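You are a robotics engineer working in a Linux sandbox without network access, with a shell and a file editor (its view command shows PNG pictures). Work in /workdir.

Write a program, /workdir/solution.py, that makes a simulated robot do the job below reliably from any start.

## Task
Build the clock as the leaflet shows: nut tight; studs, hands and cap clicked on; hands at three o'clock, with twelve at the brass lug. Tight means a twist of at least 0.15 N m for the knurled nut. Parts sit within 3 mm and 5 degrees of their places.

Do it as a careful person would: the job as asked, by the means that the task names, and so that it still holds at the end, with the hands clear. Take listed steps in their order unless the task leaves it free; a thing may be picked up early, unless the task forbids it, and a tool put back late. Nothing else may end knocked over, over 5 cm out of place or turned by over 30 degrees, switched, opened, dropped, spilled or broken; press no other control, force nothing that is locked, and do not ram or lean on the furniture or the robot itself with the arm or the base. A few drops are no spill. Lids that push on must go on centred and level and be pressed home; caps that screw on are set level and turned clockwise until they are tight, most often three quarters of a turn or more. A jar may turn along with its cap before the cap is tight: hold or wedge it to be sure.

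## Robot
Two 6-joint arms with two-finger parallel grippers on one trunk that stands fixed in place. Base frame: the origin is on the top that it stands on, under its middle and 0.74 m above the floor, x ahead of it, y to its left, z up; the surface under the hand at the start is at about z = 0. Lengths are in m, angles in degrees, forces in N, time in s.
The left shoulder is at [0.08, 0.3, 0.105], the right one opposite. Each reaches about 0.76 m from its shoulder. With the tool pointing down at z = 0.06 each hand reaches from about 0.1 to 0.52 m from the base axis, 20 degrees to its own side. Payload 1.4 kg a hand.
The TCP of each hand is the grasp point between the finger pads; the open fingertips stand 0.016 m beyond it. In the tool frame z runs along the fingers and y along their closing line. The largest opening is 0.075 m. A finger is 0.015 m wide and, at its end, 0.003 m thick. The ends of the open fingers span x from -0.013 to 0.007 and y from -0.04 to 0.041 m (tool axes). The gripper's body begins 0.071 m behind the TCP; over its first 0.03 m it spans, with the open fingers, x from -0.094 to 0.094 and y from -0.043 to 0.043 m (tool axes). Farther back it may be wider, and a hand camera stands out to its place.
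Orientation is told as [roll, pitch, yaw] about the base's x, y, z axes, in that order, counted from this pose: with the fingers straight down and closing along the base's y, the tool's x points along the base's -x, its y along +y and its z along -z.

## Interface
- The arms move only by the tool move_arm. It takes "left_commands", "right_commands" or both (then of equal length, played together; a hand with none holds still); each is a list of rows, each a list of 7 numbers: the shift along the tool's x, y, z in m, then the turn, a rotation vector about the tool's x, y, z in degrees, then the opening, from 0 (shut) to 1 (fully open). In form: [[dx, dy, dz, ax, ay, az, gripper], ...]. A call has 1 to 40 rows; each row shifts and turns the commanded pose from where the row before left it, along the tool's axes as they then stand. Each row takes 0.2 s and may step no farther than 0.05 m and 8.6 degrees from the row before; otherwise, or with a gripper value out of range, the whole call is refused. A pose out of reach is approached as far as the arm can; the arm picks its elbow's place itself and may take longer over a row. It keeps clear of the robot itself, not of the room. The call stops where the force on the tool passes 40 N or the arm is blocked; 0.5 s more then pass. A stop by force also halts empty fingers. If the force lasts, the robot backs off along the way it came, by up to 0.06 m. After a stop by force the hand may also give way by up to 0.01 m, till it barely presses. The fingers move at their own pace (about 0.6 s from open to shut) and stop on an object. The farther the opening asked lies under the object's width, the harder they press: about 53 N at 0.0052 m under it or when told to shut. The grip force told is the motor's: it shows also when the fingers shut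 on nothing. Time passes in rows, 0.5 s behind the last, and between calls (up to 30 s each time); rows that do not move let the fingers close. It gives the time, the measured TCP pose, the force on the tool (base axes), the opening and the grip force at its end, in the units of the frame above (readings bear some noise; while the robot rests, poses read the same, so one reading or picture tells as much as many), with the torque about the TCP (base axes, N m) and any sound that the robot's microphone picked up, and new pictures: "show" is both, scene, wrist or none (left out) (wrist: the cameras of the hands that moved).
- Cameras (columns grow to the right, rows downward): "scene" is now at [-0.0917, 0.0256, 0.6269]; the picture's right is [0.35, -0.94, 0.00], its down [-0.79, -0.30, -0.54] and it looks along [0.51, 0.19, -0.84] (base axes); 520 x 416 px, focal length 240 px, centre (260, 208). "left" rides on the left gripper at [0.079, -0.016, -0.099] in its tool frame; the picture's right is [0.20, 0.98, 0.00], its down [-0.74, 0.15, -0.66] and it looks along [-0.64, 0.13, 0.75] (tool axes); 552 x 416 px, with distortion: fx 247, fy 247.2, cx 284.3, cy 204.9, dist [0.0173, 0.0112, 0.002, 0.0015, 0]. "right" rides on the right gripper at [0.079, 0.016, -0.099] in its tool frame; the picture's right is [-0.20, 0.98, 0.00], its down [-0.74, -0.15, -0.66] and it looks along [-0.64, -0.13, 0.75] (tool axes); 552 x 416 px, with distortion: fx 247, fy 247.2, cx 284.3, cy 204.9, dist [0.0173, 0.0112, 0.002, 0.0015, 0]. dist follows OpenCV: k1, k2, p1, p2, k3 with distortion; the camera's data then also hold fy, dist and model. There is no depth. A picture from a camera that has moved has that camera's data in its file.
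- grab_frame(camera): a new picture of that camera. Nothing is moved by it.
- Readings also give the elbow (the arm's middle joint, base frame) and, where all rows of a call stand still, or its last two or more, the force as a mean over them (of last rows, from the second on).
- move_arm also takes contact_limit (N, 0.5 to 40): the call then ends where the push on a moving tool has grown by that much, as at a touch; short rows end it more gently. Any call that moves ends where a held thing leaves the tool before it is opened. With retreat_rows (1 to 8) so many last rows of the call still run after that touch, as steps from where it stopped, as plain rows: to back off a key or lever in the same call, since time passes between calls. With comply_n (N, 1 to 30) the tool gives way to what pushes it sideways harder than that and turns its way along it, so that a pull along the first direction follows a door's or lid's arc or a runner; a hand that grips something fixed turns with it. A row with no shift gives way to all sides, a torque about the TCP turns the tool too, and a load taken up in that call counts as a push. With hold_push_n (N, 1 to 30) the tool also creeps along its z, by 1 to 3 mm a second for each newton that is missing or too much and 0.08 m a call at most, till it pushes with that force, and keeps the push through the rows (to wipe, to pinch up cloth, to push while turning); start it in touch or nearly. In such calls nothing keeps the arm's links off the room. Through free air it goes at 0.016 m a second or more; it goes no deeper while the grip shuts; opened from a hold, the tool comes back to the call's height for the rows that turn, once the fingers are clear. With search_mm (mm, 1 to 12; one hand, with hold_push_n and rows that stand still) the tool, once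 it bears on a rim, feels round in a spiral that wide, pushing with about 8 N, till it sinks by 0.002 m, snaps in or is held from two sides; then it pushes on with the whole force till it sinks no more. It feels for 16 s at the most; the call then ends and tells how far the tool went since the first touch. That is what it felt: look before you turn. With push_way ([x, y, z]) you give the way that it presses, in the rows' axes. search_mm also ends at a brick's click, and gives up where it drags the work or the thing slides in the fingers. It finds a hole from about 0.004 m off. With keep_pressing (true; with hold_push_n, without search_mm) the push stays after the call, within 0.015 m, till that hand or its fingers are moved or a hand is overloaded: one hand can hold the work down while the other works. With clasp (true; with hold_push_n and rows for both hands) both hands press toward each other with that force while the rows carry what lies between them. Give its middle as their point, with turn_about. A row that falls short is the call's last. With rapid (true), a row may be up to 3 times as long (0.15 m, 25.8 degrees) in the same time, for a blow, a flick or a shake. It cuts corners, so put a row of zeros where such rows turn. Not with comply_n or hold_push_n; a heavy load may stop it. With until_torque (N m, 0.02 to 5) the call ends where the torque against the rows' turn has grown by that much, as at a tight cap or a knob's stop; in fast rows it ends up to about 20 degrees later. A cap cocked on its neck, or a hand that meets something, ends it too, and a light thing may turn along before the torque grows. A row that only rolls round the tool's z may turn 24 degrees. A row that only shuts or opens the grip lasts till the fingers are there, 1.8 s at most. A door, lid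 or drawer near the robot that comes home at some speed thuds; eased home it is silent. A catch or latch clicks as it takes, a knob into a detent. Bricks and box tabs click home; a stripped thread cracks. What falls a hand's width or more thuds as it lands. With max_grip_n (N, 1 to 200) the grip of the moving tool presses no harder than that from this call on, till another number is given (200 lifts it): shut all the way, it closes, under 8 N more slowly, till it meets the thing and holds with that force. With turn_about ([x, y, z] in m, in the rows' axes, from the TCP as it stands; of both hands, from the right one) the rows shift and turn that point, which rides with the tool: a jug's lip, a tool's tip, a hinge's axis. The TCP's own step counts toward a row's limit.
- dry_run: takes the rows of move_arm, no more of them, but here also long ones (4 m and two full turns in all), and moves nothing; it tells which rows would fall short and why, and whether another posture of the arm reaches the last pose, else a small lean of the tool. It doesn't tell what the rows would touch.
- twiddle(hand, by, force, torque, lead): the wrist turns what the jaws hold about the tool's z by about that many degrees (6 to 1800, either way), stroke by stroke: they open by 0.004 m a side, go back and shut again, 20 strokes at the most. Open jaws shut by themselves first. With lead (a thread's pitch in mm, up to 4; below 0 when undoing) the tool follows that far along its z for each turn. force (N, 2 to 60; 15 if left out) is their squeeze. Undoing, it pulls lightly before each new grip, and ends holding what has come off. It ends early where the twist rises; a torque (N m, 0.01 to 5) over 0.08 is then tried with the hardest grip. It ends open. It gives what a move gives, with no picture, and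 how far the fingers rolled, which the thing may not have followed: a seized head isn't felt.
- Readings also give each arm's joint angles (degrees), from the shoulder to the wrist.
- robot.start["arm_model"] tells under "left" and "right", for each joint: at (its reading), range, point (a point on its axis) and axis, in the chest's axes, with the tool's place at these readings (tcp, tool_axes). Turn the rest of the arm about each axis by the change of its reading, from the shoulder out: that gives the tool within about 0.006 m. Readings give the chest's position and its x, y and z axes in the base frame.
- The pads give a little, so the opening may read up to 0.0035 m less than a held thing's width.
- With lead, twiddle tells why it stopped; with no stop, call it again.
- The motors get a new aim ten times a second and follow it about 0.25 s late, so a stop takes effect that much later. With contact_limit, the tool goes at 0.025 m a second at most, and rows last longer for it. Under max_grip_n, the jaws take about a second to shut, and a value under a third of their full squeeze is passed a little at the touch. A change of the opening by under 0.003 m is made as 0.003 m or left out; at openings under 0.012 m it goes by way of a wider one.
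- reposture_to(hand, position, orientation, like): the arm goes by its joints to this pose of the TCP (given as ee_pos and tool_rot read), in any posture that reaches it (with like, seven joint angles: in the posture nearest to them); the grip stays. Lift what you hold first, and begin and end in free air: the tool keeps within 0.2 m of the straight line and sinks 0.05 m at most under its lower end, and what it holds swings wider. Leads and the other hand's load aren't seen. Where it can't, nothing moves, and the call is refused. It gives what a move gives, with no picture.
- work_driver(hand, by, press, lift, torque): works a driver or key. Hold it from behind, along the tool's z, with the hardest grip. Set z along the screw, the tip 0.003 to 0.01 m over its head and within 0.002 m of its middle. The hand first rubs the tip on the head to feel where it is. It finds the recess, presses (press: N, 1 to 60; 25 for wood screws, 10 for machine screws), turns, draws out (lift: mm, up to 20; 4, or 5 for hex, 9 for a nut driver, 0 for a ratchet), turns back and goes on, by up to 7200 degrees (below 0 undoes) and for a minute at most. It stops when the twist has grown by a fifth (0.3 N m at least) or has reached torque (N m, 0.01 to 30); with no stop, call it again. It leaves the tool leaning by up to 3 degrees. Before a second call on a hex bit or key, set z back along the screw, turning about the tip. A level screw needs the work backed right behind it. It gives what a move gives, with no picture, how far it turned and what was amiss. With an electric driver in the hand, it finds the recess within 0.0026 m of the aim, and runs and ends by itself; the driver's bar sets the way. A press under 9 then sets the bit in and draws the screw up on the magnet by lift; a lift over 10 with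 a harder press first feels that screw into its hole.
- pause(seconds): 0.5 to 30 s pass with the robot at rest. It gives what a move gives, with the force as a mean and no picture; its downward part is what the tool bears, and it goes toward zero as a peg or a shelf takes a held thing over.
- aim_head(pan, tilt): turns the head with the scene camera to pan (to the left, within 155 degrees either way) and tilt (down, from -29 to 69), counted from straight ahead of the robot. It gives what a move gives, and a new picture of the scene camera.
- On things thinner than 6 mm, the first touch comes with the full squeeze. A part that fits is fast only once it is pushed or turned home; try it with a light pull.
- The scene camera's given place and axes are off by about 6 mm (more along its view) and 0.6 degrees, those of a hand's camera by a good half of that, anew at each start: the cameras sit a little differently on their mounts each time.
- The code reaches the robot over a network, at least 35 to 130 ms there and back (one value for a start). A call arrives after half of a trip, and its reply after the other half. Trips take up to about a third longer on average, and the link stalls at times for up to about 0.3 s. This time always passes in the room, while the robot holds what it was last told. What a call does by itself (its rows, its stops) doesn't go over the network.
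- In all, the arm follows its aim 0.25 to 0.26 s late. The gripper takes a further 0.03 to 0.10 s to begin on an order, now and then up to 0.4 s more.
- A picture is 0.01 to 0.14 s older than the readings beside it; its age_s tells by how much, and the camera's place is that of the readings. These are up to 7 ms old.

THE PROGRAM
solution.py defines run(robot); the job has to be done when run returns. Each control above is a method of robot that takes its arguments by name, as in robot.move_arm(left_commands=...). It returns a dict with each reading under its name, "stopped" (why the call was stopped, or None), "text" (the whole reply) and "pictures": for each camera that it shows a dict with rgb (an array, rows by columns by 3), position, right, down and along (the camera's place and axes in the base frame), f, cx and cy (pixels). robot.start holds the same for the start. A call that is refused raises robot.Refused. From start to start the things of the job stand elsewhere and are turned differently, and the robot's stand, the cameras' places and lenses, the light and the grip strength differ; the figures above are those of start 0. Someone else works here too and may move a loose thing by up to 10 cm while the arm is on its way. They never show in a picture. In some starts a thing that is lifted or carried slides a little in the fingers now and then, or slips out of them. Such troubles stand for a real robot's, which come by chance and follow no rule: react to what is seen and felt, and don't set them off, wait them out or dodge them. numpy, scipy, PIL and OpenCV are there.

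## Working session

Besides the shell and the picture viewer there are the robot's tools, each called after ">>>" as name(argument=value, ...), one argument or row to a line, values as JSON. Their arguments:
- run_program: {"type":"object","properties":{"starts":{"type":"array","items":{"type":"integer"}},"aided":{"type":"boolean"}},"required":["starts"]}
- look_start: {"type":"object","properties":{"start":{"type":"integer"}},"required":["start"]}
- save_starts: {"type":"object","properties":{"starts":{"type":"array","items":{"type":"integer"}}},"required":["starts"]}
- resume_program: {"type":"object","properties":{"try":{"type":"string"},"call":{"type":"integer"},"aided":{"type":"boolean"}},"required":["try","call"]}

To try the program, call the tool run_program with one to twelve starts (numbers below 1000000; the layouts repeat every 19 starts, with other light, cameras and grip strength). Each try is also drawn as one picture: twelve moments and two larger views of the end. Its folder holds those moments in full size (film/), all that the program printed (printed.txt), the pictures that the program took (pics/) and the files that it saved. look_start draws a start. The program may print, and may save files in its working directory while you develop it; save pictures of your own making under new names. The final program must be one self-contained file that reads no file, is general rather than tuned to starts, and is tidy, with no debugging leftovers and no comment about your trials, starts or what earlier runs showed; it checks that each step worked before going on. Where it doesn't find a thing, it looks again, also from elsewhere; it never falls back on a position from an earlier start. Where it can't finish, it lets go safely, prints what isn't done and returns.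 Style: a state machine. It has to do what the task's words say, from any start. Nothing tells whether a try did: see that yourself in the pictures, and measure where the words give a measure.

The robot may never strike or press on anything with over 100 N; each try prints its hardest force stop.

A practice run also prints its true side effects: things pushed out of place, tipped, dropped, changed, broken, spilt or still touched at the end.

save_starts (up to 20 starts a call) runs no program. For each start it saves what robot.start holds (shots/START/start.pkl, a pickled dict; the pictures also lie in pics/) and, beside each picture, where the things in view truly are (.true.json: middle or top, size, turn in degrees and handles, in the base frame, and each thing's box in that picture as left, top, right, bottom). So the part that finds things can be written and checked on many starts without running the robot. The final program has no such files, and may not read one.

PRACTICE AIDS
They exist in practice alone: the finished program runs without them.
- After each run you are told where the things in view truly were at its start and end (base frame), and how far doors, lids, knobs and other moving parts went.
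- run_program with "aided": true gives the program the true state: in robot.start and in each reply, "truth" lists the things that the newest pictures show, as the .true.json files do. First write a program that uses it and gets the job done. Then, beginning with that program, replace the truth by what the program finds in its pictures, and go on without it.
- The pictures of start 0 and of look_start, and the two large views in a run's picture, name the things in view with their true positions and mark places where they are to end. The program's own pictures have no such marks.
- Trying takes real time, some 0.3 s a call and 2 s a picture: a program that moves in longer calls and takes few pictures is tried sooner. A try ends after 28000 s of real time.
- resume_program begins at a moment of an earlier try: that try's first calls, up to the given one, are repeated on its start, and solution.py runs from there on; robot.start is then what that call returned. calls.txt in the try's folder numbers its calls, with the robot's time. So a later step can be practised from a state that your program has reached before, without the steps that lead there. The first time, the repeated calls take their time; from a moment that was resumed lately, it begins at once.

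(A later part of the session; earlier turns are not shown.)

```bash
cd /workdir && cat dev/rec.py dev/build.sh dev/ov.sh dev/show.py dev/core.py; ls runs/037_start44 | head -30
```

```text
# ---- development recorder
import pickle, traceback, os
np.set_printoptions(suppress=True, linewidth=200, precision=2)
_LOG, _CALLS, _FITS, _MOVES = [], [], [], []
_BASE = [0]
def ncall(): return _BASE[0] + len(_CALLS)
def log(*a):
    _LOG.append('[%d] ' % ncall() + ' '.join(('%.2f' % x) if isinstance(x, float) else str(x) for x in a))
def pp(pose):
    return '%s %s' % ((pose[:3, 3] / MM).round(1), Rotation.from_matrix(pose[:3, :3]).as_euler('xyz', degrees=True).round(1))
def true_pose(name, i=0):
    t = ROBOT.truth[name][i]
    return frame(np.r_[t['centre'][:2], t['foot_top_z'][0]]) @ turn(z=t['yaw'] * DEG)
def truth(name):
    return [(t['centre'], t['yaw'], t['tilt'], t['foot_top_z']) for t in ROBOT.truth.get(name, [])]
def state(arm, tag=''):
    r = arm.reply; s = arm.side
    log(tag, s, 'tip', (tip_of(arm.tool) / MM).round(1), 'F', r[s + '_force'], 'T', r[s + '_ft_torque'], 'open %.1f' % (r[s + '_opening'] / MM), r[s + '_finger_force'])
class Recorder:
    def __init__(self, robot):
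        self._r = robot; self.start = robot.start; self.Refused = robot.Refused; self.truth = {}; self._see(robot.start)
    def _see(self, reply):
        names = {}
        for t in reply.get('truth') or []: names.setdefault(t['name'], []).append(t)
        self.truth.update(names)
    def __getattr__(self, name):
        def call(**kw):
            reply = getattr(self._r, name)(**kw); self._see(reply)
            slim = {k: v for k, v in reply.items() if k != 'pictures'}
            slim['pictures'] = {c: {k: v for k, v in p.items() if k != 'rgb'} for c, p in (reply.get('pictures') or {}).items()}
            _CALLS.append((name, kw, slim))
            extra = [l for l in reply.get('text', '').split('\n') if l and not l.startswith(('heard: none', 'time_s', 'left_', 'right_', 'chest', 'head pan', 'stopped: None', 'stops so far', 'left joints allow', 'right joints allow'))]
            if extra and name not in ('grab_frame', 'aim_head'): log('  ~', name, ' | '.join(extra)[:330])
            return reply
        return call
_fit_model = fit_model
def fit_model(picture, solids, guess, spread, *a, **k):
    fit = _fit_model(picture, solids, guess, spread, *a, **k)
    _FITS.append(dict(call=picture.call, pose=picture.pose, cover=[c.astype(np.float32) for c in picture.cover] , solids=solids, guess=guess, spread=spread, a=a, k=k, fit=fit))
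    return fit
_init = Picture.__init__
def _new_init(self, data):
    _init(self, data); self.call = ncall()
Picture.__init__ = _new_init
_LOOKS = {}
_arm_look = Arm.look
def _new_look(self):
    p = _arm_look(self); _LOOKS[ncall()] = dict(pose=p.pose, cover=[c.astype(np.float32) for c in p.cover], tool=self.tool, opening=self.opening); return p
Arm.look = _new_look
_NAMES = {'washer': 'washer', 'nut': 'knurled nut', 'hour hand': 'hour hand', 'minute hand': 'minute hand', 'cap': 'centre cap', 'movement': 'clock movement', 'face': 'poured clock face', 'case': 'clock case', 'board': 'peg board'}
def near(name, pose):
    ts = ROBOT.truth.get(_NAMES.get(name, 'hour stud'), [])
    if not ts: return ''
    t = min(ts, key=lambda t: norm(np.array(t['centre'][:2]) - pose[:2, 3])); return 'T<%s %s %s %s>' % ((np.array(t['centre']) * 1000).round(), t['yaw'], t['tilt'], (np.array(t['foot_top_z']) * 1000).round())
log_arm = state
class _P(pickle.Pickler):
    def persistent_id(self, o):
        if o is ROBOT: return 'robot'
        if isinstance(o, type) and o.__name__ in ('Job', 'Rig', 'Arm', 'Calibration'): return o.__name__
        if isinstance(o, dict) and 'pictures' in o and 'time_s' in o: return ('reply', {k: v for k, v in o.items() if k != 'pictures'})
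    def reducer_override(self, o):
        if type(o).__name__ in ('Job', 'Rig', 'Arm', 'Calibration'): return object.__new__, (type(o),), o.__dict__
        return NotImplemented
class _U(pickle.Unpickler):
    def persistent_load(self, i): return ROBOT if i == 'robot' else i[1] if isinstance(i, tuple) else globals()[i]
def log_state(job, st):
    log('=====', st.name, job.name, 't=%.0f' % max(a.reply['time_s'] for a in (job.rig.left, job.rig.right)))
    with open('ck_%d_%s.pkl' % (ncall(), st.name), 'wb') as f: _P(f).dump((job, st.name, ncall(), ROBOT.truth))
    open('log.txt', 'w').write('\n'.join(_LOG) + '\n')
    if STOP and STOP(job, st): raise KeyboardInterrupt
_run = run
def run(robot):
    global ROBOT
    ROBOT = Recorder(robot)
    try:
        if RESUME:
            job, st, _BASE[0], known = _U(open(RESUME, 'rb')).load(); ROBOT.truth = {**known, **ROBOT.truth}; job.run(State[st])
        else: _run(ROBOT)
    except KeyboardInterrupt: pass
    except Exception: log(traceback.format_exc()); print(traceback.format_exc()[-600:])
    open('log.txt', 'w').write('\n'.join(_LOG) + '\n')
    seen = {}
    for f in _FITS: f['fit'] = tuple(f['fit']); f['solids'] = seen.setdefault(id(f['solids']), (f['solids'], [tuple(s) for s in f['solids']]))[1]
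    pickle.dump(dict(base=_BASE[0], calls=_CALLS, fits=_FITS, looks=_LOOKS, start={k: v for k, v in robot.start.items() if k != 'pictures'}), open('rec.pkl', 'wb'))
def log_loss(job):
    rig, arm = job.rig, job.arm
    try:
        arm.look()
        log('TRUTH', job.name, truth(_NAMES.get(job.name, 'hour stud')))
    except Setback as e: log('again', e)
#!/bin/bash
# usage: [RESUME=path] [STOP=expr] build.sh [extra.py...]
cd /workdir; (cat src/*.py; echo; echo "RESUME = '$RESUME'"; echo "STOP = lambda job, st: ${STOP:-False}"; cat "$@" /dev/null; cat dev/rec.py) > solution.py; python -c "import ast;ast.parse(open('/workdir/solution.py').read())"
#!/bin/bash
for d in /workdir/runs/$1*; do echo "== $(basename $d) $(grep -c ' caught ' $d/log.txt) pecks"; grep -e SETBACK -e Traceback -e "= PRESS" -e leant -e TRUTH -e MISSED $d/log.txt | cut -c1-150; done
from core import *
import argparse
a=argparse.ArgumentParser(); a.add_argument('run'); a.add_argument('calls',type=int,nargs='+'); a.add_argument('-c',type=int,default=3); a.add_argument('-s',type=float,default=2.5); a.add_argument('-b',type=int,nargs=4); a.add_argument('-n',action='store_true'); a.add_argument('-w',type=int,nargs='+'); a.add_argument('-p',type=int,default=15)
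a=a.parse_args(); r=Rec(a.run)
save('a.png',grid([r.show(c,a.s,[] if a.n else a.w,box=None if a.b is None else np.array(a.b),pad=a.p) for c in a.calls],a.c))
import sys,pickle,json,glob,os
sys.path.insert(0,'/workdir/dev')
def _load(*names):
    for n in names: exec(compile(open(f'/workdir/src/{n}.py').read(),f'/workdir/src/{n}.py','exec'),globals())
_load(*sorted(os.path.basename(f)[:-3] for f in glob.glob('/workdir/src/*.py')))
np.set_printoptions(suppress=True,linewidth=200,precision=4)
from base import rpy2R, R2rpy, Kin as OldKin
def save(name,im): cv2.imwrite('/workdir/pics/'+name,np.ascontiguousarray(np.clip(im,0,255).astype(np.uint8)[...,::-1]))
def grid(ims,cols):
    ims=list(ims); h=max(i.shape[0] for i in ims); w=max(i.shape[1] for i in ims)
    ims=[cv2.copyMakeBorder(i,0,h-i.shape[0],0,w-i.shape[1],0) for i in ims]
    while len(ims)%cols: ims.append(np.zeros_like(ims[0]))
    return np.vstack([np.hstack(ims[i:i+cols]) for i in range(0,len(ims),cols)])
def logs(run): return pickle.load(open(f'/workdir/runs/{run}/log.pkl','rb'))
def shots(d,side,tag):
    for e in d['L' if side=='left' else 'R']:
        if e.get('tag')==tag and side in e['rep']['pictures']:
            r=e['rep']; c=Picture(r['pictures'][side]); c.rep=r; c.side=side
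            c.tool=frame(r[side+'_ee_pos'],rpy2R(r[side+'_tool_rot'])); c.q=np.radians(r[side+'_joint angles'])[[0,1,3,4,5,6]]; c.opening=r[side+'_opening']
            yield c
def overlay(pic,items,scale=3,box=None,pad=15,rot=True,ground='table'):
    "items: list of (solids,pose)"
    im=cv2.resize(np.clip(pic.rgb*1.15,0,255).astype(np.uint8),None,fx=scale,fy=scale,interpolation=cv2.INTER_CUBIC); allp=[]
    for solids,pose in items:
        e=visible_edges(pic,solids,pose,ground)
        if e is None: continue
        o,pl=edge_offsets(pic,e,e.pixels,1); allp.append(e.pixels)
        for u,oo,p in zip(e.pixels,o,pl):
            col=(0,255,255) if abs(oo)<0.6 and p>0.4 else (255,255,0) if abs(oo)<1.2 and p>0.4 else (255,0,255)
            cv2.circle(im,tuple(np.round(((u+.5)*scale-.5)*16).astype(int)),12,col,-1,cv2.LINE_AA,4)
    if box is None and allp:
        a=np.concatenate(allp); box=np.r_[a.min(0)-pad,a.max(0)+pad]
    if box is not None:
        b=(np.maximum(box,0)*scale).astype(int); im=im[b[1]:b[3],b[0]:b[2]]
    return np.ascontiguousarray(im[::-1,::-1] if rot else im)
def topview(pic,pose,z,half,res=0.0003):
    n=int(half/res); a=-np.arange(-n,n+1)*res
    X,Y=np.meshgrid(a,a,indexing='ij')
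    return pic.sample(pic.project(carry(pose,np.stack([X,Y,np.full_like(X,z)],-1))))
def carry(pose, points): return np.asarray(points, float)[...,:3] @ pose[:3, :3].T + pose[:3, 3]
def calib(model,P,free,views,spread,iters=4,window=1.5,ground='table',verbose=True):
    "views: list of [pic,pose,(prior pose)]; model(P,pic)->solids"
    P=dict(P); spread=np.asarray(spread,float)
    for it in range(iters):
        H=np.eye(len(free))*0.02; g=np.zeros(len(free)); Q=[]
        for v in views:
            p=v[0]; S=model(P,p)
            f=fit_model(p,S,v[2] if len(v)>2 else v[1],spread,ground=ground); v[1]=f.pose; Q.append(f.quality)
            D=[model({**P,k:P[k]+0.01},p) for k in free]
            S2=[s._replace(corners=np.hstack([s.corners]+[(d[i].corners-s.corners)/0.01 for d in D])) for i,s in enumerate(S)]
            e=visible_edges(p,S2,f.pose,ground)
            if e is None: continue
            o,pl=edge_offsets(p,e,e.pixels,window); X=e.points[:,:3]
            J=[(p.project(carry(nudge(f.pose,0.01*u*spread),X))-e.pixels)/0.01 for u in np.eye(6)]
            J+=[(p.project(carry(f.pose,X+0.01*e.points[:,3+3*k:6+3*k]))-e.pixels)/0.01 for k in range(len(free))]
            J=np.einsum('nk,jnk->nj',e.normals,np.array(J)); w=pl**2/(1+(o/(0.6*window))**2)**2
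            A=J.T*w@J; b=J.T@(w*o); A[:6,:6]+=np.eye(6)
            if len(v)>2: b[:6]-=difference(v[2],f.pose)/spread
            K=A[6:,:6]@np.linalg.inv(A[:6,:6]); H+=A[6:,6:]-K@A[:6,6:]; g+=b[6:]-K@b[:6]
        dx=np.linalg.solve(H,g)
        for k,x in zip(free,dx): P[k]+=float(np.clip(x*1.3,-1.5,1.5))
        if verbose and (it==iters-1 or it==0): print('q',np.mean(Q).round(3),np.min(Q).round(2),{k:round(P[k],2) for k in free})
    return P
def paints(views,model,names=None):
    acc={}
    for v in views:
        p=v[0]; S=model(p); lab=np.zeros((p.height,p.width),np.uint8)
        for n,s in enumerate(S,1): fill(lab,silhouette(p,carry(v[1],s.corners),np.ptp(s.corners[:,2])==0)[1],n)
        if p.cover: lab[cover_mask(p)]=255
        for n,s in enumerate(S,1):
            m=cv2.erode((lab==n).astype(np.uint8),np.ones((3,3)))>0
            if m.sum()>3: acc.setdefault(s.paint,[]).append(np.median(p.rgb[m],0))
    for k,a in acc.items(): print(k,np.percentile(a,[10,50,90],axis=0).round().astype(int).tolist())
RUN5=['005_start0','005_start7','005_start1','005_start3','005_start9','005_start13']
class FakeRobot:
    def __init__(s,i=0): s.start=pickle.load(open(f'/workdir/shots/{i}/start.pkl','rb'))
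class Rec:
    def __init__(s,run):
        s.dir=sorted(glob.glob(f'/workdir/runs/{run}')or glob.glob(f'/workdir/runs/{run}*'))[0]; d=pickle.load(open(s.dir+'/rec.pkl','rb')); s.calls=d['calls']; s.fits=d['fits']; s.start=d['start']; s.moves=d.get('moves'); s.looks=d.get('looks',{}); s.base=d.get('base',0); s.calls=[('',{},{'pictures':{}})]*s.base+s.calls
        files=sorted((f for f in glob.glob(s.dir+'/pics/*.png') if not os.path.basename(f).startswith('000')),key=lambda f:(int(os.path.basename(f).split('_')[0]),f))
        n=sum(len(c[2]['pictures']) for c in s.calls); files=files[len(files)-n:]
        s.file={}; k=0
        for i,(n,kw,r) in enumerate(s.calls,1):
            for c in sorted(r['pictures']):
                s.file[i]=files[k]; k+=1
    def pic(s,call):
        d=dict(list(s.calls[call-1][2]['pictures'].values())[-1]); d['rgb']=cv2.imread(s.file[call])[...,::-1]; p=Picture(d); p.call=call; p.rep=s.calls[call-1][2]; p.side=list(p.rep['pictures'])[-1]
        if call in s.looks: p.pose=s.looks[call]['pose']; p.cover=s.looks[call]['cover']; p.tool=s.looks[call]['tool']
        for f in s.fits:
            if f['call']==call: p.pose=f['pose']; p.cover=f['cover']; break
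        return p
    def at(s,call):
        out=[]
        for f in s.fits:
            if f['call']==call: out.append(dict(f,solids=[Solid(*x) for x in f['solids']],fit=Fit(*f['fit'])))
        return out
    def show(s,call,scale=2.5,which=None,**k):
        p=s.pic(call); fs=s.at(call)
        if which is not None: fs=[fs[i] for i in which]
        im=overlay(p,[(f['solids'],f['fit'].pose) for f in fs],scale,**k); cv2.putText(im,str(call),(4,14),0,0.5,(255,255,0),1); return im
    def truth(s,call,name):
        return [t for t in s.calls[call-1][2].get('truth') or [] if t['name']==name]
def checkpoint(path):
    "load a job checkpoint offline"
    class U(pickle.Unpickler):
        def persistent_load(s,i): return None if i=='robot' else i[1] if isinstance(i,tuple) else globals()[i]
        def find_class(s,m,n): return globals()[n] if n in ('Solid','Fit','Part','State') else super().find_class(m,n)
    return U(open(glob.glob('/workdir/runs/'+path)[0],'rb')).load()[0]
def log(*a): print(*[('%.2f'%x) if isinstance(x,float) else x for x in a])
def pp(pose): return '%s %s' % ((pose[:3, 3] / MM).round(1), Rotation.from_matrix(pose[:3, :3]).as_euler('xyz', degrees=True).round(1))
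def near(*a): return ''
calls.txt
ck_0_SURVEY.pkl
ck_1043_RECOVER.pkl
ck_1044_HAND_OVER.pkl
ck_1051_PICK.pkl
ck_1053_GIVE_UP.pkl
ck_1053_RECOVER.pkl
ck_1056_FINISH.pkl
ck_220_RECOVER.pkl
ck_221_HAND_OVER.pkl
ck_229_PICK.pkl
ck_249_SET_ON.pkl
ck_25_CHOOSE.pkl
ck_25_FIND.pkl
ck_28_PICK.pkl
ck_399_RECOVER.pkl
ck_3_CALIBRATE.pkl
ck_400_HAND_OVER.pkl
ck_407_PICK.pkl
ck_426_SET_ON.pkl
ck_42_HAND_OVER.pkl
ck_52_PICK.pkl
ck_572_RECOVER.pkl
ck_573_HAND_OVER.pkl
ck_581_PICK.pkl
ck_599_SET_ON.pkl
ck_70_SET_ON.pkl
ck_741_RECOVER.pkl
ck_742_HAND_OVER.pkl
ck_749_PICK.pkl
```

```bash
cd /workdir && grep -v -e settle -e travel -e taken -e "\] mark" -e "\] clock" -e " touch " runs/037_start44/printed.txt | cut -c1-220 | head -150
```

```text
Not fitted: movement, face, washer, nut, stud at 12, stud at 3, stud at 6, stud at 9, hour hand, minute hand, cap. What went wrong: the movement does not go on; the movement has been moved.
```

```bash
cd /workdir && grep -v -e settle -e travel -e taken -e " touch " runs/037_start44/log.txt | cut -c1-220 | sed -n 1,170p
```

```text
[0] ===== SURVEY None t=0
[3] scan {'case': [(0.81, 343.0, 141.0), (0.42, 202.0, -75.0)], 'board': [(0.9, 229.0, -105.0), (0.65, 349.0, 138.0)], 'face': [(0.53, 394.0, 327.0), (0.18, 337.0, 372.0)], 'movement': [(0.54, 469.0, -99.0), (0.4, 346.0,
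[3] ===== CALIBRATE None t=6
[5] fingers left 0.98 [-1.88 -2.91  0.65]
[7] fingers left 0.88 [ 0.01  0.   -0.29]
[9] fingers left 0.75 [-0.08  0.05  0.34]
[11] fingers left 0.95 [-0.05  0.05  0.29]
[11] identify case [(0.78, 1), (0.78, 1), (0.77, 1), (0.78, 1)] T<[357. 150.  21.] -90.0 0 [ 0. 41.]>
[11] mark left case 0.78 [-1.75 -2.22  0.75 -1.86  2.16 -0.26]
[11] mark left case 0.78 [ 1.28  0.68 -0.62  0.15 -0.34  0.09]
[11] mark left case 0.77 [ 0.34 -0.74  0.51 -0.12  0.09 -0.06]
[11] mark left case 0.78 [0.06 0.95 0.04 0.12 0.02 0.28]
[14] fingers right 0.98 [ 2.83  4.44 -0.6 ]
[16] fingers right 0.96 [-0.03 -0.01  0.07]
[18] fingers right 0.81 [-0.06  0.07 -0.01]
[20] fingers right 0.91 [-0.01  0.    0.03]
[20] identify board [(0.98, -85), (0.98, -85), (0.98, -85), (0.93, -85)] T<[ 224. -102.   10.] -82.0 0 [ 0. 20.]>
[20] mark right board 0.97 [-0.46 -0.38  1.71 -4.18 -1.7  -0.28]
[20] mark right board 0.96 [ 3.06  1.75 -0.05 -0.99 -0.16  0.46]
[20] mark right board 0.98 [ 0.95  1.24 -0.61  0.1  -0.18 -0.26]
[20] mark right board 0.90 [ 0.64  0.25  0.09 -0.39  0.24  0.3 ]
[22] fingers right 0.90 [ 0.03  0.02 -0.2 ]
[22] mark right case 0.76 [-0.78  1.29  1.45  0.38 -0.16 -0.48]
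[25] fingers left 0.83 [-0.08 -0.02 -0.09]
[25] mark left board 0.96 [ 3.26 -1.09  4.07 -0.68 -0.76 -0.05]
[25] ===== CHOOSE None t=72
[25] ===== FIND movement t=72
[28] find movement 0.89 [468.  -91.9  -0.8] [ 0.   0.1 83.2] T<[467. -94.  27.] -7.0 0 [ 0. 53.]>
[28] ===== PICK movement t=82
[30] see movement 0.67 352 [ 0.01  0.31 -0.21  0.    0.01  0.07] T<[467. -94.  27.] -7.0 0 [ 0. 53.]>
[39] see movement 0.60 410 [ 0.6   0.03 -0.23 -0.01 -0.01 -0.11] T<[467. -94.  27.] -7.0 0 [ 0. 53.]>
[40] grip right tip [468.3 -91.6  18.8] F [0.9, -0.1, 0.0] T [-0.01, -0.03, 0.02] open 8.1 58.60
[41] see movement 0.59 323 [ 0.18 -0.07 -0.16 -0.01 -0.   -0.33] T<[467. -94.  27.] -7.0 0 [ 0. 53.]>
[41] held [ 0.6  0.  34.6] [ 179.9    0.1 -131. ]
[42] ===== HAND_OVER movement t=97
[49] put right tip [190.4 120.7  20. ] F [0.8, 1.9, 3.7] T [-0.11, 0.05, -0.03] open 8.1 58.60
[52] ===== PICK movement t=114
[55] see movement 0.96 349 [ 2.69 -2.7   0.18 -0.02  0.05 -0.13] T<[188. 123.  27.] -141.0 0 [ 0. 53.]>
[61]   ground off 1.41
[62] see movement 0.80 467 [-0.75 -0.13 -0.79 -0.04 -0.05  0.27] T<[188. 123.  27.] -141.0 0 [ 0. 53.]>
[67] see movement 0.90 454 [ 0.15  0.51 -0.63 -0.04 -0.01 -0.06] T<[188. 123.  27.] -141.0 0 [ 0. 53.]>
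[68] grip left tip [186.7 120.    5.3] F [0.9, -0.3, 0.8] T [0.01, -0.05, -0.01] open 55.1 59.50
[69] see movement 0.89 377 [-0.06  0.12 -0.49 -0.03 -0.03  0.1 ] T<[188. 123.  27.] -141.0 0 [ 0. 53.]>
[69] held [-4.4  0.1 18.4] [180.    0.2 179.8]
[70] ===== SET_ON movement t=137
[72] clock 0.81 [-0.21  0.49 -0.04 -0.06 -0.    0.18] T<[357. 150.  21.] -90.0 0 [ 0. 41.]>
[72] in hand 0.81 0.92 381 [-0.49 -0.    1.51  0.73  0.23  0.15] T<[332. 151.  63.] -91.0 1 [36. 90.]>
[72] mark left case 0.81 [-0.21  0.49 -0.04 -0.06 -0.    0.18]
[74]   peck 9 h 0.61 at [-0.16  1.27] [-0.2, -2.0, 3.3]
[75] clock 0.82 [ 0.25 -0.34 -0.39 -0.13  0.01 -0.14] T<[357. 150.  21.] -90.0 0 [ 0. 41.]>
[75] in hand 0.72 0.88 381 [-0.55  0.1   1.66  0.56  0.51  0.02] T<[332. 152.  46.] -90.0 0 [19. 73.]>
[75]   SLID
[75]   caught [-0.04  1.53] spot [0. 0.] miss [-0.16  1.27] aim [0. 0.]
[77]   peck 9 h -1.09 at [0.24 0.07] [0.1, 0.1, 3.2]
[78]   peck 9 h -1.19 at [0.43 0.38] [1.0, 0.0, 4.7]
[79]   peck 9 h -1.06 at [ 0.1  -0.17] [2.4, -0.5, 6.9]
[80] clock 0.83 [-0.34 -1.41 -0.47 -0.08  0.05 -0.3 ] T<[357. 150.  21.] -90.0 0 [ 0. 41.]>
[80] in hand 0.89 0.89 385 [-0.07 -0.15  0.09  0.43 -0.04  0.34] T<[333. 151.  46.] -90.0 1 [19. 73.]>
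[80]   caught [0.55 1.09] spot [0. 0.] miss [ 0.1  -0.17] aim [ 0.11 -0.89]
[82]   peck 9 h -0.97 at [0.9  0.29] [1.6, 0.4, 3.1]
[83]   peck 9 h -1.07 at [0.89 0.39] [1.9, -0.6, 5.9]
[84]   peck 9 h -1.27 at [0.8  0.19] [1.4, -0.5, 9.5]
[85] clock 0.83 [-0.28 -1.16 -0.53 -0.01  0.04 -0.29] T<[357. 150.  21.] -90.0 0 [ 0. 41.]>
[85] in hand 0.90 0.89 385 [-0.08 -0.15  0.09  0.42 -0.02  0.37] T<[333. 150.  46.] -90.0 0 [19. 73.]>
[85]   caught [0.96 0.57] spot [0. 0.] miss [0.8  0.19] aim [ 0.07 -0.82]
[87]   peck 9 h -1.20 at [-0.34 -0.75] [0.0, 0.8, 3.2]
[88]   peck 9 h -1.17 at [-0.21 -0.44] [0.6, -0.8, 3.6]
[89]   peck 9 h -1.28 at [-0.31 -0.78] [2.4, -0.1, 6.8]
[90] clock 0.81 [-0.55 -1.34 -0.44  0.02  0.03 -0.28] T<[357. 150.  21.] -90.0 0 [ 0. 41.]>
[90] in hand 0.92 0.92 383 [-0.03 -0.11 -0.    0.28  0.13  0.35] T<[332. 150.  46.] -90.0 0 [19. 73.]>
[90]   caught [ 0.05 -0.4 ] spot [0. 0.] miss [-0.31 -0.78] aim [-0.29 -0.9 ]
[92]   peck 9 h -1.28 at [-0.03 -0.79] [0.7, -0.2, 2.7]
[93]   peck 9 h -1.48 at [ 0.07 -0.69] [1.2, -0.2, 5.5]
[94]   peck 9 h -1.58 at [ 0.07 -0.79] [1.8, -0.8, 6.5]
[95] clock 0.81 [-0.3  -1.   -0.75  0.03  0.03 -0.28] T<[357. 150.  21.] -90.0 0 [ 0. 41.]>
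[95] in hand 0.91 0.92 382 [-0.06 -0.14  0.03  0.27  0.18  0.33] T<[332. 149.  46.] -90.0 0 [19. 73.]>
[95]   caught [-0.01 -0.94] spot [-0.46  0.19] miss [ 0.53 -0.98] aim [-0.15 -0.55]
[97]   peck 9 h -1.32 at [-0.93 -0.22] [0.6, -1.0, 3.7]
[98]   peck 9 h -1.42 at [-1.03 -0.32] [2.1, -0.4, 4.7]
[99]   peck 9 h -1.41 at [-1.1  -0.35] [2.0, 0.1, 6.9]
[100] clock 0.82 [-0.5  -0.9  -0.56 -0.05  0.02 -0.22] T<[357. 150.  21.] -90.0 0 [ 0. 41.]>
[100] in hand 0.91 0.91 382 [-0.06 -0.15  0.01  0.3   0.17  0.36] T<[331. 149.  46.] -90.0 0 [19. 72.]>
[100]   caught [-0.94 -0.53] spot [-0.11  0.39] miss [-1.   -0.74] aim [-0.39 -0.11]
[102]   peck 9 h -0.88 at [ 0.11 -0.64] [1.2, 0.3, 2.3]
[103]   peck 9 h -0.97 at [ 0.24 -0.47] [-0.3, 0.2, 4.7]
[104]   peck 9 h -0.97 at [ 0.14 -0.57] [1.7, -0.1, 5.9]
[105] clock 0.82 [-0.17 -0.59 -0.31 -0.03  0.05 -0.19] T<[357. 150.  21.] -90.0 0 [ 0. 41.]>
[105] in hand 0.91 0.91 381 [-0.05 -0.14 -0.02  0.22  0.33  0.35] T<[332. 149.  46.] -90.0 0 [19. 73.]>
[105]   caught [-0.11 -0.97] spot [-0.36  0.5 ] miss [ 0.49 -1.07] aim [0.06 0.22]
[107]   peck 9 h -1.60 at [-0.15 -0.94] [0.5, -0.6, 2.9]
[108]   peck 9 h -1.70 at [-0.15 -1.15] [1.0, 0.0, 4.0]
[109]   peck 9 h -1.65 at [-0.05 -0.87] [1.6, -0.5, 5.1]
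[110] clock 0.82 [-0.37 -0.54 -0.82 -0.02 -0.04 -0.21] T<[357. 150.  21.] -90.0 0 [ 0. 41.]>
[110] in hand 0.91 0.91 381 [-0.02 -0.1  -0.09  0.13  0.37  0.3 ] T<[332. 149.  46.] -90.0 0 [19. 73.]>
[110]   caught [ 0.04 -1.12] spot [ 0.58 -0.13] miss [-0.63 -0.74] aim [-0.16  0.71]
[112]   peck 9 h -1.30 at [-0.11 -0.56] [1.2, -1.3, 3.6]
[113]   peck 9 h -1.50 at [-0.11 -0.56] [1.9, -1.0, 5.4]
[114]   peck 9 h -1.60 at [-0.11 -0.66] [2.2, -1.2, 6.0]
[115] clock 0.81 [-0.04 -0.53 -0.67 -0.    0.03 -0.16] T<[357. 150.  21.] -90.0 0 [ 0. 41.]>
[115] in hand 0.90 0.89 381 [-0.11 -0.14  0.    0.29  0.36  0.4 ] T<[332. 149.  46.] -90.0 0 [19. 72.]>
[115]   caught [-0.4 -0.8] spot [-0.36  0.5 ] miss [ 0.25 -1.17] aim [0.12 1.04]
[117]   peck 9 h -1.60 at [ 0.05 -1.14] [-1.7, 0.4, 2.8]
[118]   peck 9 h -1.70 at [ 0.05 -1.04] [1.2, 0.2, 5.2]
[119]   peck 9 h -1.70 at [ 0.15 -0.93] [2.1, 0.5, 6.5]
[120] clock 0.83 [-0.21 -0.51 -0.64 -0.02  0.06 -0.15] T<[357. 150.  21.] -90.0 0 [ 0. 41.]>
[120] in hand 0.90 0.90 380 [-0.06 -0.11 -0.09  0.22  0.46  0.32] T<[332. 149.  46.] -90.0 0 [19. 72.]>
[120]   caught [ 0.17 -1.01] spot [0.44 0.16] miss [-0.29 -1.09] aim [0.01 1.57]
[122]   peck 9 h -1.60 at [-0.64 -0.37] [1.4, -1.7, 4.4]
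[123]   peck 9 h -1.60 at [-0.64 -0.47] [0.6, -1.1, 6.6]
[124]   peck 9 h -1.60 at [-0.64 -0.57] [2.0, 0.1, 6.6]
[125] clock 0.82 [-0.14 -0.52 -0.56 -0.01  0.03 -0.14] T<[357. 150.  21.] -90.0 0 [ 0. 41.]>
[125] in hand 0.90 0.91 378 [-0.14 -0.17 -0.    0.28  0.44  0.42] T<[332. 149.  46.] -90.0 0 [19. 72.]>
[125]   caught [-0.71 -0.61] spot [-0.64  0.44] miss [-0.01 -1.01] aim [0.14 2.06]
[127]   peck 9 h -1.28 at [ 0.96 -1.09] [-0.3, -0.1, 3.1]
[128]   peck 9 h -1.47 at [ 1.08 -1.12] [1.8, -0.4, 6.3]
[129]   peck 9 h -1.43 at [ 1.05 -1.15] [1.5, -0.2, 5.7]
[130] clock 0.81 [-0.13 -0.32 -0.43  0.01 -0.   -0.17] T<[357. 150.  21.] -90.0 0 [ 0. 41.]>
[130] in hand 0.88 0.89 380 [-0.17 -0.14  0.05  0.22  0.48  0.33] T<[333. 149.  46.] -90.0 0 [19. 73.]>
[130]   caught [ 1.01 -1.36] spot [ 0.76 -0.35] miss [ 0.28 -0.8 ] aim [0.15 2.51]
[132]   peck 9 h -1.49 at [ 0.03 -0.2 ] [1.1, -0.2, 4.4]
[133]   peck 9 h -1.57 at [-0.33 -0.42] [0.2, 0.2, 4.0]
[134]   peck 9 h -1.33 at [-0.27 -0.14] [1.8, -1.7, 7.0]
[135] clock 0.81 [-0.13  0.13 -0.57  0.03 -0.02 -0.14] T<[357. 150.  21.] -90.0 0 [ 0. 41.]>
[135] in hand 0.91 0.92 380 [-0.1  -0.15 -0.07  0.22  0.62  0.43] T<[332. 149.  46.] -90.0 0 [19. 73.]>
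[135]   caught [-0.28 -0.69] spot [-0.11  0.39] miss [-0.17 -0.53] aim [0.02 2.87]
[137]   peck 9 h -1.39 at [-0.87 -0.29] [0.5, 0.1, 1.7]
[138]   peck 9 h -1.47 at [-0.93 -0.7 ] [1.4, -0.2, 4.9]
[139]   peck 9 h -1.58 at [-1.04 -0.72] [2.1, -1.1, 6.8]
[140] clock 0.83 [-0.29 -0.5  -0.67 -0.04  0.02 -0.15] T<[357. 150.  21.] -90.0 0 [ 0. 41.]>
[140] in hand 0.91 0.91 380 [-0.09 -0.14 -0.1   0.17  0.63  0.32] T<[331. 150.  46.] -90.0 0 [19. 72.]>
[140]   caught [-0.89 -0.38] spot [-0.96  0.49] miss [-0.07 -1.22] aim [0.09 3.11]
[142]   peck 9 h -1.67 at [ 0.93 -0.72] [0.7, 1.1, 3.7]
[143]   peck 9 h -1.77 at [ 0.93 -0.82] [-0.6, -0.7, 3.9]
[144]   peck 9 h -1.85 at [ 0.77 -1.05] [1.4, 0.2, 6.7]
[145] clock 0.82 [-0.29 -0.16 -0.77 -0.02 -0.02 -0.16] T<[357. 150.  21.] -90.0 0 [ 0. 41.]>
[145] in hand 0.89 0.90 381 [-0.2  -0.14  0.05  0.22  0.64  0.35] T<[333. 149.  46.] -90.0 0 [19. 72.]>
[145]   caught [ 0.84 -1.22] spot [ 0.96 -0.08] miss [-0.19 -0.98] aim [0.13 3.66]
[147]   peck 9 h -1.49 at [ 0.24 -0.74] [0.5, 0.3, 2.5]
[148]   peck 9 h -1.47 at [ 0.47 -0.53] [2.9, -1.9, 3.9]
[149]   peck 9 h -1.78 at [ 0.37 -0.73] [1.1, -0.8, 5.4]
[150] clock 0.81 [ 0.04 -0.19 -0.63  0.    0.02 -0.1 ] T<[357. 150.  21.] -90.0 0 [ 0. 41.]>
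[150] in hand 0.90 0.91 379 [-0.05 -0.15 -0.16  0.22  0.77  0.45] T<[332. 149.  46.] -90.0 0 [19. 72.]>
[150]   caught [ 0.07 -0.79] spot [0.16 0.52] miss [ 0.21 -1.25] aim [0.22 4.1 ]
[152]   peck 9 h -1.61 at [-0.94 -0.44] [0.8, -0.5, 3.8]
[153]   peck 9 h -1.61 at [-0.84 -0.23] [0.5, 0.4, 5.1]
[154]   peck 9 h -1.71 at [-0.84 -0.34] [1.8, -0.6, 7.4]
[155] clock 0.82 [-0.22 -0.24 -0.62  0.    0.07 -0.15] T<[357. 150.  21.] -90.0 0 [ 0. 41.]>
[155] in hand 0.91 0.91 380 [-0.12 -0.17 -0.08  0.24  0.64  0.44] T<[331. 150.  46.] -90.0 0 [19. 72.]>
[155]   caught [-0.74 -0.31] spot [-0.66  0.72] miss [-0.18 -1.05] aim [0.12 4.66]
[157]   peck 9 h -1.49 at [ 1.33 -0.94] [0.3, 0.8, 3.1]
[158]   peck 9 h -1.67 at [ 1.37 -1.05] [0.6, -0.8, 5.0]
[159]   peck 9 h -1.73 at [ 1.14 -1.47] [0.8, -1.8, 6.2]
[160] clock 0.82 [-0.36 -0.7  -0.7  -0.01  0.02 -0.25] T<[357. 150.  21.] -90.0 0 [ 0. 41.]>
[160] in hand 0.89 0.90 381 [-0.19 -0.13  0.04  0.22  0.65  0.35] T<[333. 149.  46.] -90.0 0 [19. 72.]>
[160]   caught [ 1.35 -0.99] spot [ 0.96 -0.08] miss [ 0.18 -1.39] aim [0.2  5.13]
[162]   peck 9 h -1.47 at [ 0.47 -0.18] [-0.4, -0.8, 3.1]
[163]   peck 9 h -1.47 at [ 0.38 -0.49] [-0.3, 0.2, 3.8]
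[164]   peck 9 h -1.75 at [ 0.6 -0.2] [-0.3, 1.2, 5.1]
[165] clock 0.81 [-0.13 -0.13 -0.46  0.02  0.06 -0.07] T<[357. 150.  21.] -90.0 0 [ 0. 41.]>
[165] in hand 0.87 0.90 381 [-0.09 -0.12 -0.07  0.14  0.66  0.3 ] T<[332. 150.  45.] -90.0 0 [19. 72.]>
[165]   caught [ 0.46 -0.53] spot [0.16 0.52] miss [ 0.44 -0.73] aim [0.12 5.76]
[167]   peck 9 h -1.39 at [-0.73  0.27] [0.7, 0.7, 3.2]
[168]   peck 9 h -1.37 at [-0.7   0.26] [1.0, -1.1, 4.8]
[169]   peck 9 h -1.57 at [-0.79  0.16] [2.1, -0.9, 6.7]
[170] clock 0.81 [-0.35 -0.29 -0.62  0.03 -0.02 -0.14] T<[357. 150.  21.] -90.0 0 [ 0. 41.]>
[170] in hand 0.91 0.90 379 [-0.12 -0.19 -0.09  0.24  0.55  0.45] T<[331. 150.  46.] -90.0 0 [19. 72.]>
[170]   caught [-0.63  0.16] spot [-0.95  0.78] miss [ 0.16 -0.62] aim [-0.08  6.08]
[172]   peck 9 h -1.69 at [ 0.25 -0.24] [0.6, -0.5, 3.6]
[173]   peck 9 h -1.77 at [ 0.29 -0.35] [1.3, 0.0, 4.3]
[174]   peck 9 h -1.87 at [ 0.39 -0.35] [1.9, -0.5, 6.7]
```

```bash
cd /workdir && grep -e caught -e "=====" -e SETB -e "in hand" -e held runs/037_start44/log.txt | grep -v "in hand" | cut -c1-160 | sed -n 24,130p
```

```text
[140]   caught [-0.89 -0.38] spot [-0.96  0.49] miss [-0.07 -1.22] aim [0.09 3.11]
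[145]   caught [ 0.84 -1.22] spot [ 0.96 -0.08] miss [-0.19 -0.98] aim [0.13 3.66]
[150]   caught [ 0.07 -0.79] spot [0.16 0.52] miss [ 0.21 -1.25] aim [0.22 4.1 ]
[155]   caught [-0.74 -0.31] spot [-0.66  0.72] miss [-0.18 -1.05] aim [0.12 4.66]
[160]   caught [ 1.35 -0.99] spot [ 0.96 -0.08] miss [ 0.18 -1.39] aim [0.2  5.13]
[165]   caught [ 0.46 -0.53] spot [0.16 0.52] miss [ 0.44 -0.73] aim [0.12 5.76]
[170]   caught [-0.63  0.16] spot [-0.95  0.78] miss [ 0.16 -0.62] aim [-0.08  6.08]
[175]   caught [ 0.42 -0.34] spot [0.16 0.52] miss [ 0.22 -0.87] aim [-0.15  6.36]
[180]   caught [-0.92  0.49] spot [-0.85  1.08] miss [-0.16 -0.2 ] aim [-0.25  6.76]
[185]   caught [ 1.7 -0.7] spot [ 1.56 -0.04] miss [-0.08 -0.79] aim [-0.18  6.85]
[190]   caught [-1.46  0.7 ] spot [-1.69  0.12] miss [ 0.06 -0.09] aim [-0.14  7.2 ]
[195]   caught [ 1.89 -0.85] spot [1.54 0.51] miss [ 0.4  -1.14] aim [-0.17  7.24]
[200]   caught [-0.18  0.18] spot [-0.19  1.03] miss [ 0.07 -0.96] aim [-0.35  7.75]
[205]   caught [ 0.86 -0.22] spot [1.28 1.34] miss [-0.26 -1.43] aim [-0.38  8.19]
[210]   caught [-0.61 -0.94] spot [-1.04 -1.56] miss [0.43 0.71] aim [-0.26  8.83]
[215]   caught [-1.43 -0.45] spot [-0.65  1.35] miss [-0.34 -1.12] aim [-0.45  8.51]
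[220]   caught [ 1.81 -0.75] spot [1.61 0.79] miss [ 0.17 -1.41] aim [-0.3  9. ]
[220] SETBACK movement the movement does not go on
[220] ===== RECOVER movement t=281
[221] ===== HAND_OVER movement t=282
[229] ===== PICK movement t=293
[248] held [-3.7  0.1 18. ] [179.9  -0.1 180. ]
[249] ===== SET_ON movement t=310
[254]   caught [ 1.73 -8.27] spot [0. 0.] miss [ 1.15 -9.51] aim [0. 0.]
[259]   caught [ 0.29 -3.67] spot [0. 0.] miss [ 0.15 -3.45] aim [-0.81  6.65]
[264]   caught [-0.24 -1.96] spot [0. 0.] miss [-0.06 -1.7 ] aim [-0.88  8.21]
[269]   caught [ 0.35 -1.78] spot [0. 0.] miss [ 0.24 -1.86] aim [-0.85  8.97]
[274]   caught [ 0.17 -1.73] spot [0. 0.] miss [ 0.06 -1.85] aim [-0.96  9.  ]
[279]   caught [ 0.34 -1.94] spot [-0.32 -0.06] miss [ 0.47 -2.5 ] aim [-0.99  9.  ]
[284]   caught [ 0.41 -2.47] spot [0.44 0.16] miss [-0.52 -3.1 ] aim [-1.2  9. ]
[289]   caught [-0.22 -3.28] spot [ 0.22 -0.47] miss [-0.38 -2.61] aim [-0.96  9.  ]
[294]   caught [ 0.22 -3.62] spot [-0.11  0.39] miss [ 0.34 -3.91] aim [-0.79  9.  ]
[299]   caught [ 0.55 -3.81] spot [-0.49 -0.29] miss [ 0.72 -3.72] aim [-0.95  9.  ]
[304]   caught [ 0.11 -3.62] spot [0.16 0.52] miss [ 0.29 -3.96] aim [-1.27  9.  ]
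[309]   caught [ 0.41 -4.36] spot [ 0.58 -0.13] miss [-0.45 -4.42] aim [-1.4  9. ]
[314]   caught [-0.56 -3.92] spot [-0.64  0.44] miss [ 0.1  -4.09] aim [-1.2  9. ]
[319]   caught [ 0.   -5.13] spot [-0.08 -0.63] miss [ 0.04 -4.47] aim [-1.25  9.  ]
[324]   caught [ 0.06 -5.16] spot [0.5  0.43] miss [-0.09 -5.54] aim [-1.27  9.  ]
[329]   caught [-0.89 -4.73] spot [-0.68  0.03] miss [-0.21 -4.97] aim [-1.23  9.  ]
[334]   caught [ 1.23 -5.83] spot [ 0.5  -0.49] miss [ 0.62 -5.55] aim [-1.13  9.  ]
[339]   caught [-0.43 -5.04] spot [-0.03  0.72] miss [-0.39 -5.72] aim [-1.41  9.  ]
[344]   caught [ 0.   -6.14] spot [-0.47 -0.57] miss [ 0.39 -5.68] aim [-1.24  9.  ]
[349]   caught [ 1.11 -6.76] spot [0.75 0.1 ] miss [ 0.21 -6.8 ] aim [-1.41  9.  ]
[354]   caught [-0.5  -6.28] spot [-0.64  0.44] miss [-0.06 -6.77] aim [-1.5  9. ]
[359]   caught [ 0.52 -6.94] spot [ 0.5  -0.49] miss [ 0.01 -6.72] aim [-1.48  9.  ]
[364]   caught [ 0.24 -6.7 ] spot [0.16 0.92] miss [ 0.48 -7.44] aim [-1.48  9.  ]
[369]   caught [-0.13 -8.45] spot [-0.47 -0.57] miss [ 0.06 -7.57] aim [-1.7  9. ]
[374]   caught [-0.21 -8.32] spot [0.79 0.41] miss [-0.72 -8.48] aim [-1.73  9.  ]
[379]   caught [-0.46 -8.25] spot [-1.01 -0.1 ] miss [ 0.74 -7.92] aim [-1.4  9. ]
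[384]   caught [-0.71 -8.11] spot [-0.33  0.79] miss [-0.23 -9.  ] aim [-1.73  9.  ]
[389]   caught [ 1.25 -9.39] spot [ 0.76 -0.35] miss [ 0.17 -9.56] aim [-1.63  9.  ]
[394]   caught [-0.15 -9.45] spot [-0.08 -0.63] miss [-0.15 -8.89] aim [-1.7  9. ]
[399]   caught [-0.06 -9.44] spot [0.67 0.74] miss [-0.4  -9.92] aim [-1.64  9.  ]
[399] SETBACK movement the movement does not go on
[399] ===== RECOVER movement t=454
[400] ===== HAND_OVER movement t=455
[407] ===== PICK movement t=465
[425] held [-1.3  0.1 18.4] [-179.8   -0.2  179.9]
[426] ===== SET_ON movement t=482
[431]   caught [  2.53 -16.75] spot [0. 0.] miss [  2.29 -17.6 ] aim [0. 0.]
[436]   caught [  0.17 -10.6 ] spot [0. 0.] miss [ 0.53 -9.97] aim [-1.6  9. ]
[441]   caught [  0.37 -10.67] spot [0. 0.] miss [  0.58 -10.39] aim [-1.84  9.  ]
[446]   caught [  0.28 -10.39] spot [0. 0.] miss [  0.37 -10.13] aim [-2.1  9. ]
[451]   caught [-0.36 -9.92] spot [0. 0.] miss [-0.07 -9.82] aim [-2.27  9.  ]
[454]   caught [-0.42 -9.87] spot [-0.32 -0.06] miss [ -0.08 -10.02] aim [-2.24  9.  ]
[459]   caught [ 0.72 -9.73] spot [0.44 0.16] miss [ -0.13 -10.39] aim [-2.2  9. ]
[464]   caught [  1.62 -10.31] spot [ 0.22 -0.47] miss [ 1.33 -9.88] aim [-2.14  9.  ]
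[469]   caught [-0.57 -9.24] spot [-0.11  0.39] miss [-0.34 -9.28] aim [-2.74  9.  ]
[474]   caught [-0.08 -9.58] spot [-0.49 -0.29] miss [ 0.32 -9.21] aim [-2.58  9.  ]
[479]   caught [ 0.07 -9.72] spot [ 0.58 -0.13] miss [-0.34 -9.38] aim [-2.72  9.  ]
[484]   caught [-0.2  -9.48] spot [-0.36  0.5 ] miss [ 0.57 -9.54] aim [-2.57  9.  ]
[489]   caught [  0.88 -10.08] spot [-0.08 -0.63] miss [ 0.73 -9.84] aim [-2.83  9.  ]
[492]   caught [ 1.08 -9.93] spot [0.5  0.43] miss [ 0.68 -9.89] aim [-3.15  9.  ]
[497]   caught [-0.85 -8.96] spot [-0.68  0.03] miss [-0.15 -8.99] aim [-3.46  9.  ]
[502]   caught [ 0.64 -9.11] spot [-0.03  0.72] miss [ 0.61 -9.66] aim [-3.4  9. ]
[507]   caught [ 0.3  -9.04] spot [ 0.5  -0.49] miss [-0.34 -9.22] aim [-3.67  9.  ]
[512]   caught [-0.22 -9.02] spot [-0.47 -0.57] miss [ 0.01 -8.91] aim [-3.52  9.  ]
[517]   caught [-0.17 -8.92] spot [0.4 0.7] miss [-0.23 -8.82] aim [-3.52  9.  ]
[522]   caught [-0.53 -8.58] spot [-0.64  0.44] miss [ 0.08 -9.14] aim [-3.42  9.  ]
[527]   caught [ 0.88 -9.04] spot [0.75 0.1 ] miss [-0.01 -9.  ] aim [-3.45  9.  ]
[532]   caught [ 1.12 -9.11] spot [ 0.17 -0.77] miss [ 0.78 -8.65] aim [-3.45  9.  ]
[537]   caught [-0.71 -8.28] spot [-0.79 -0.25] miss [ 0.03 -8.41] aim [-3.8  9. ]
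[542]   caught [ 0.96 -9.07] spot [ 0.76 -0.35] miss [ 0.1  -8.62] aim [-3.82  9.  ]
[547]   caught [ 0.11 -8.57] spot [-0.33  0.79] miss [ 0.76 -8.41] aim [-3.86  9.  ]
[552]   caught [ 0.32 -8.63] spot [-0.29 -0.82] miss [ 0.44 -8.4 ] aim [-4.21  9.  ]
[557]   caught [ 0.36 -8.57] spot [0.4 0.7] miss [-0.18 -9.35] aim [-4.4  9. ]
[562]   caught [-1.11 -7.83] spot [-0.87  0.23] miss [-0.23 -8.3 ] aim [-4.32  9.  ]
[567]   caught [ 0.84 -9.14] spot [ 0.5  -0.77] miss [ 0.25 -8.35] aim [-4.22  9.  ]
[572]   caught [ 0.95 -8.95] spot [1.03 0.28] miss [ 0.1  -8.97] aim [-4.34  9.  ]
[572] SETBACK movement the movement does not go on
[572] ===== RECOVER movement t=621
[573] ===== HAND_OVER movement t=623
[581] ===== PICK movement t=634
[598] held [-1.3  0.1 17.7] [ 180.    -0.3 -180. ]
[599] ===== SET_ON movement t=649
[604]   caught [  4.85 -16.07] spot [0. 0.] miss [  4.97 -16.01] aim [0. 0.]
[609]   caught [ 1.22 -7.46] spot [0. 0.] miss [ 1.23 -7.36] aim [-3.48  9.  ]
[614]   caught [ 1.19 -7.22] spot [0. 0.] miss [ 1.03 -7.61] aim [-4.04  9.  ]
[619]   caught [ 0.58 -6.94] spot [0. 0.] miss [ 0.45 -7.32] aim [-4.5  9. ]
[624]   caught [ 0.55 -7.47] spot [0. 0.] miss [ 0.42 -7.53] aim [-4.7  9. ]
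[627]   caught [-0.06 -7.49] spot [-0.32 -0.06] miss [ 0.18 -7.21] aim [-4.89  9.  ]
[632]   caught [ 0.04 -7.48] spot [0.44 0.16] miss [-0.27 -7.67] aim [-4.97  9.  ]
[637]   caught [ 0.32 -7.93] spot [ 0.22 -0.47] miss [ 0.18 -7.56] aim [-4.85  9.  ]
[642]   caught [ 0.29 -7.85] spot [-0.11  0.39] miss [ 0.62 -7.89] aim [-4.93  9.  ]
[647]   caught [-0.27 -7.83] spot [-0.49 -0.29] miss [ 0.11 -7.67] aim [-5.2  9. ]
[652]   caught [ 0.67 -8.29] spot [ 0.58 -0.13] miss [ 0.44 -7.82] aim [-5.25  9.  ]
[655]   caught [-0.03 -7.7 ] spot [-0.36  0.5 ] miss [ 0.77 -7.65] aim [-5.45  9.  ]
```

```bash
cd /workdir && python dev/show.py 037_start44 75 120 170 215 -c 2 -s 1.6 -b 0 0 552 416
```

```text
(no output)
```

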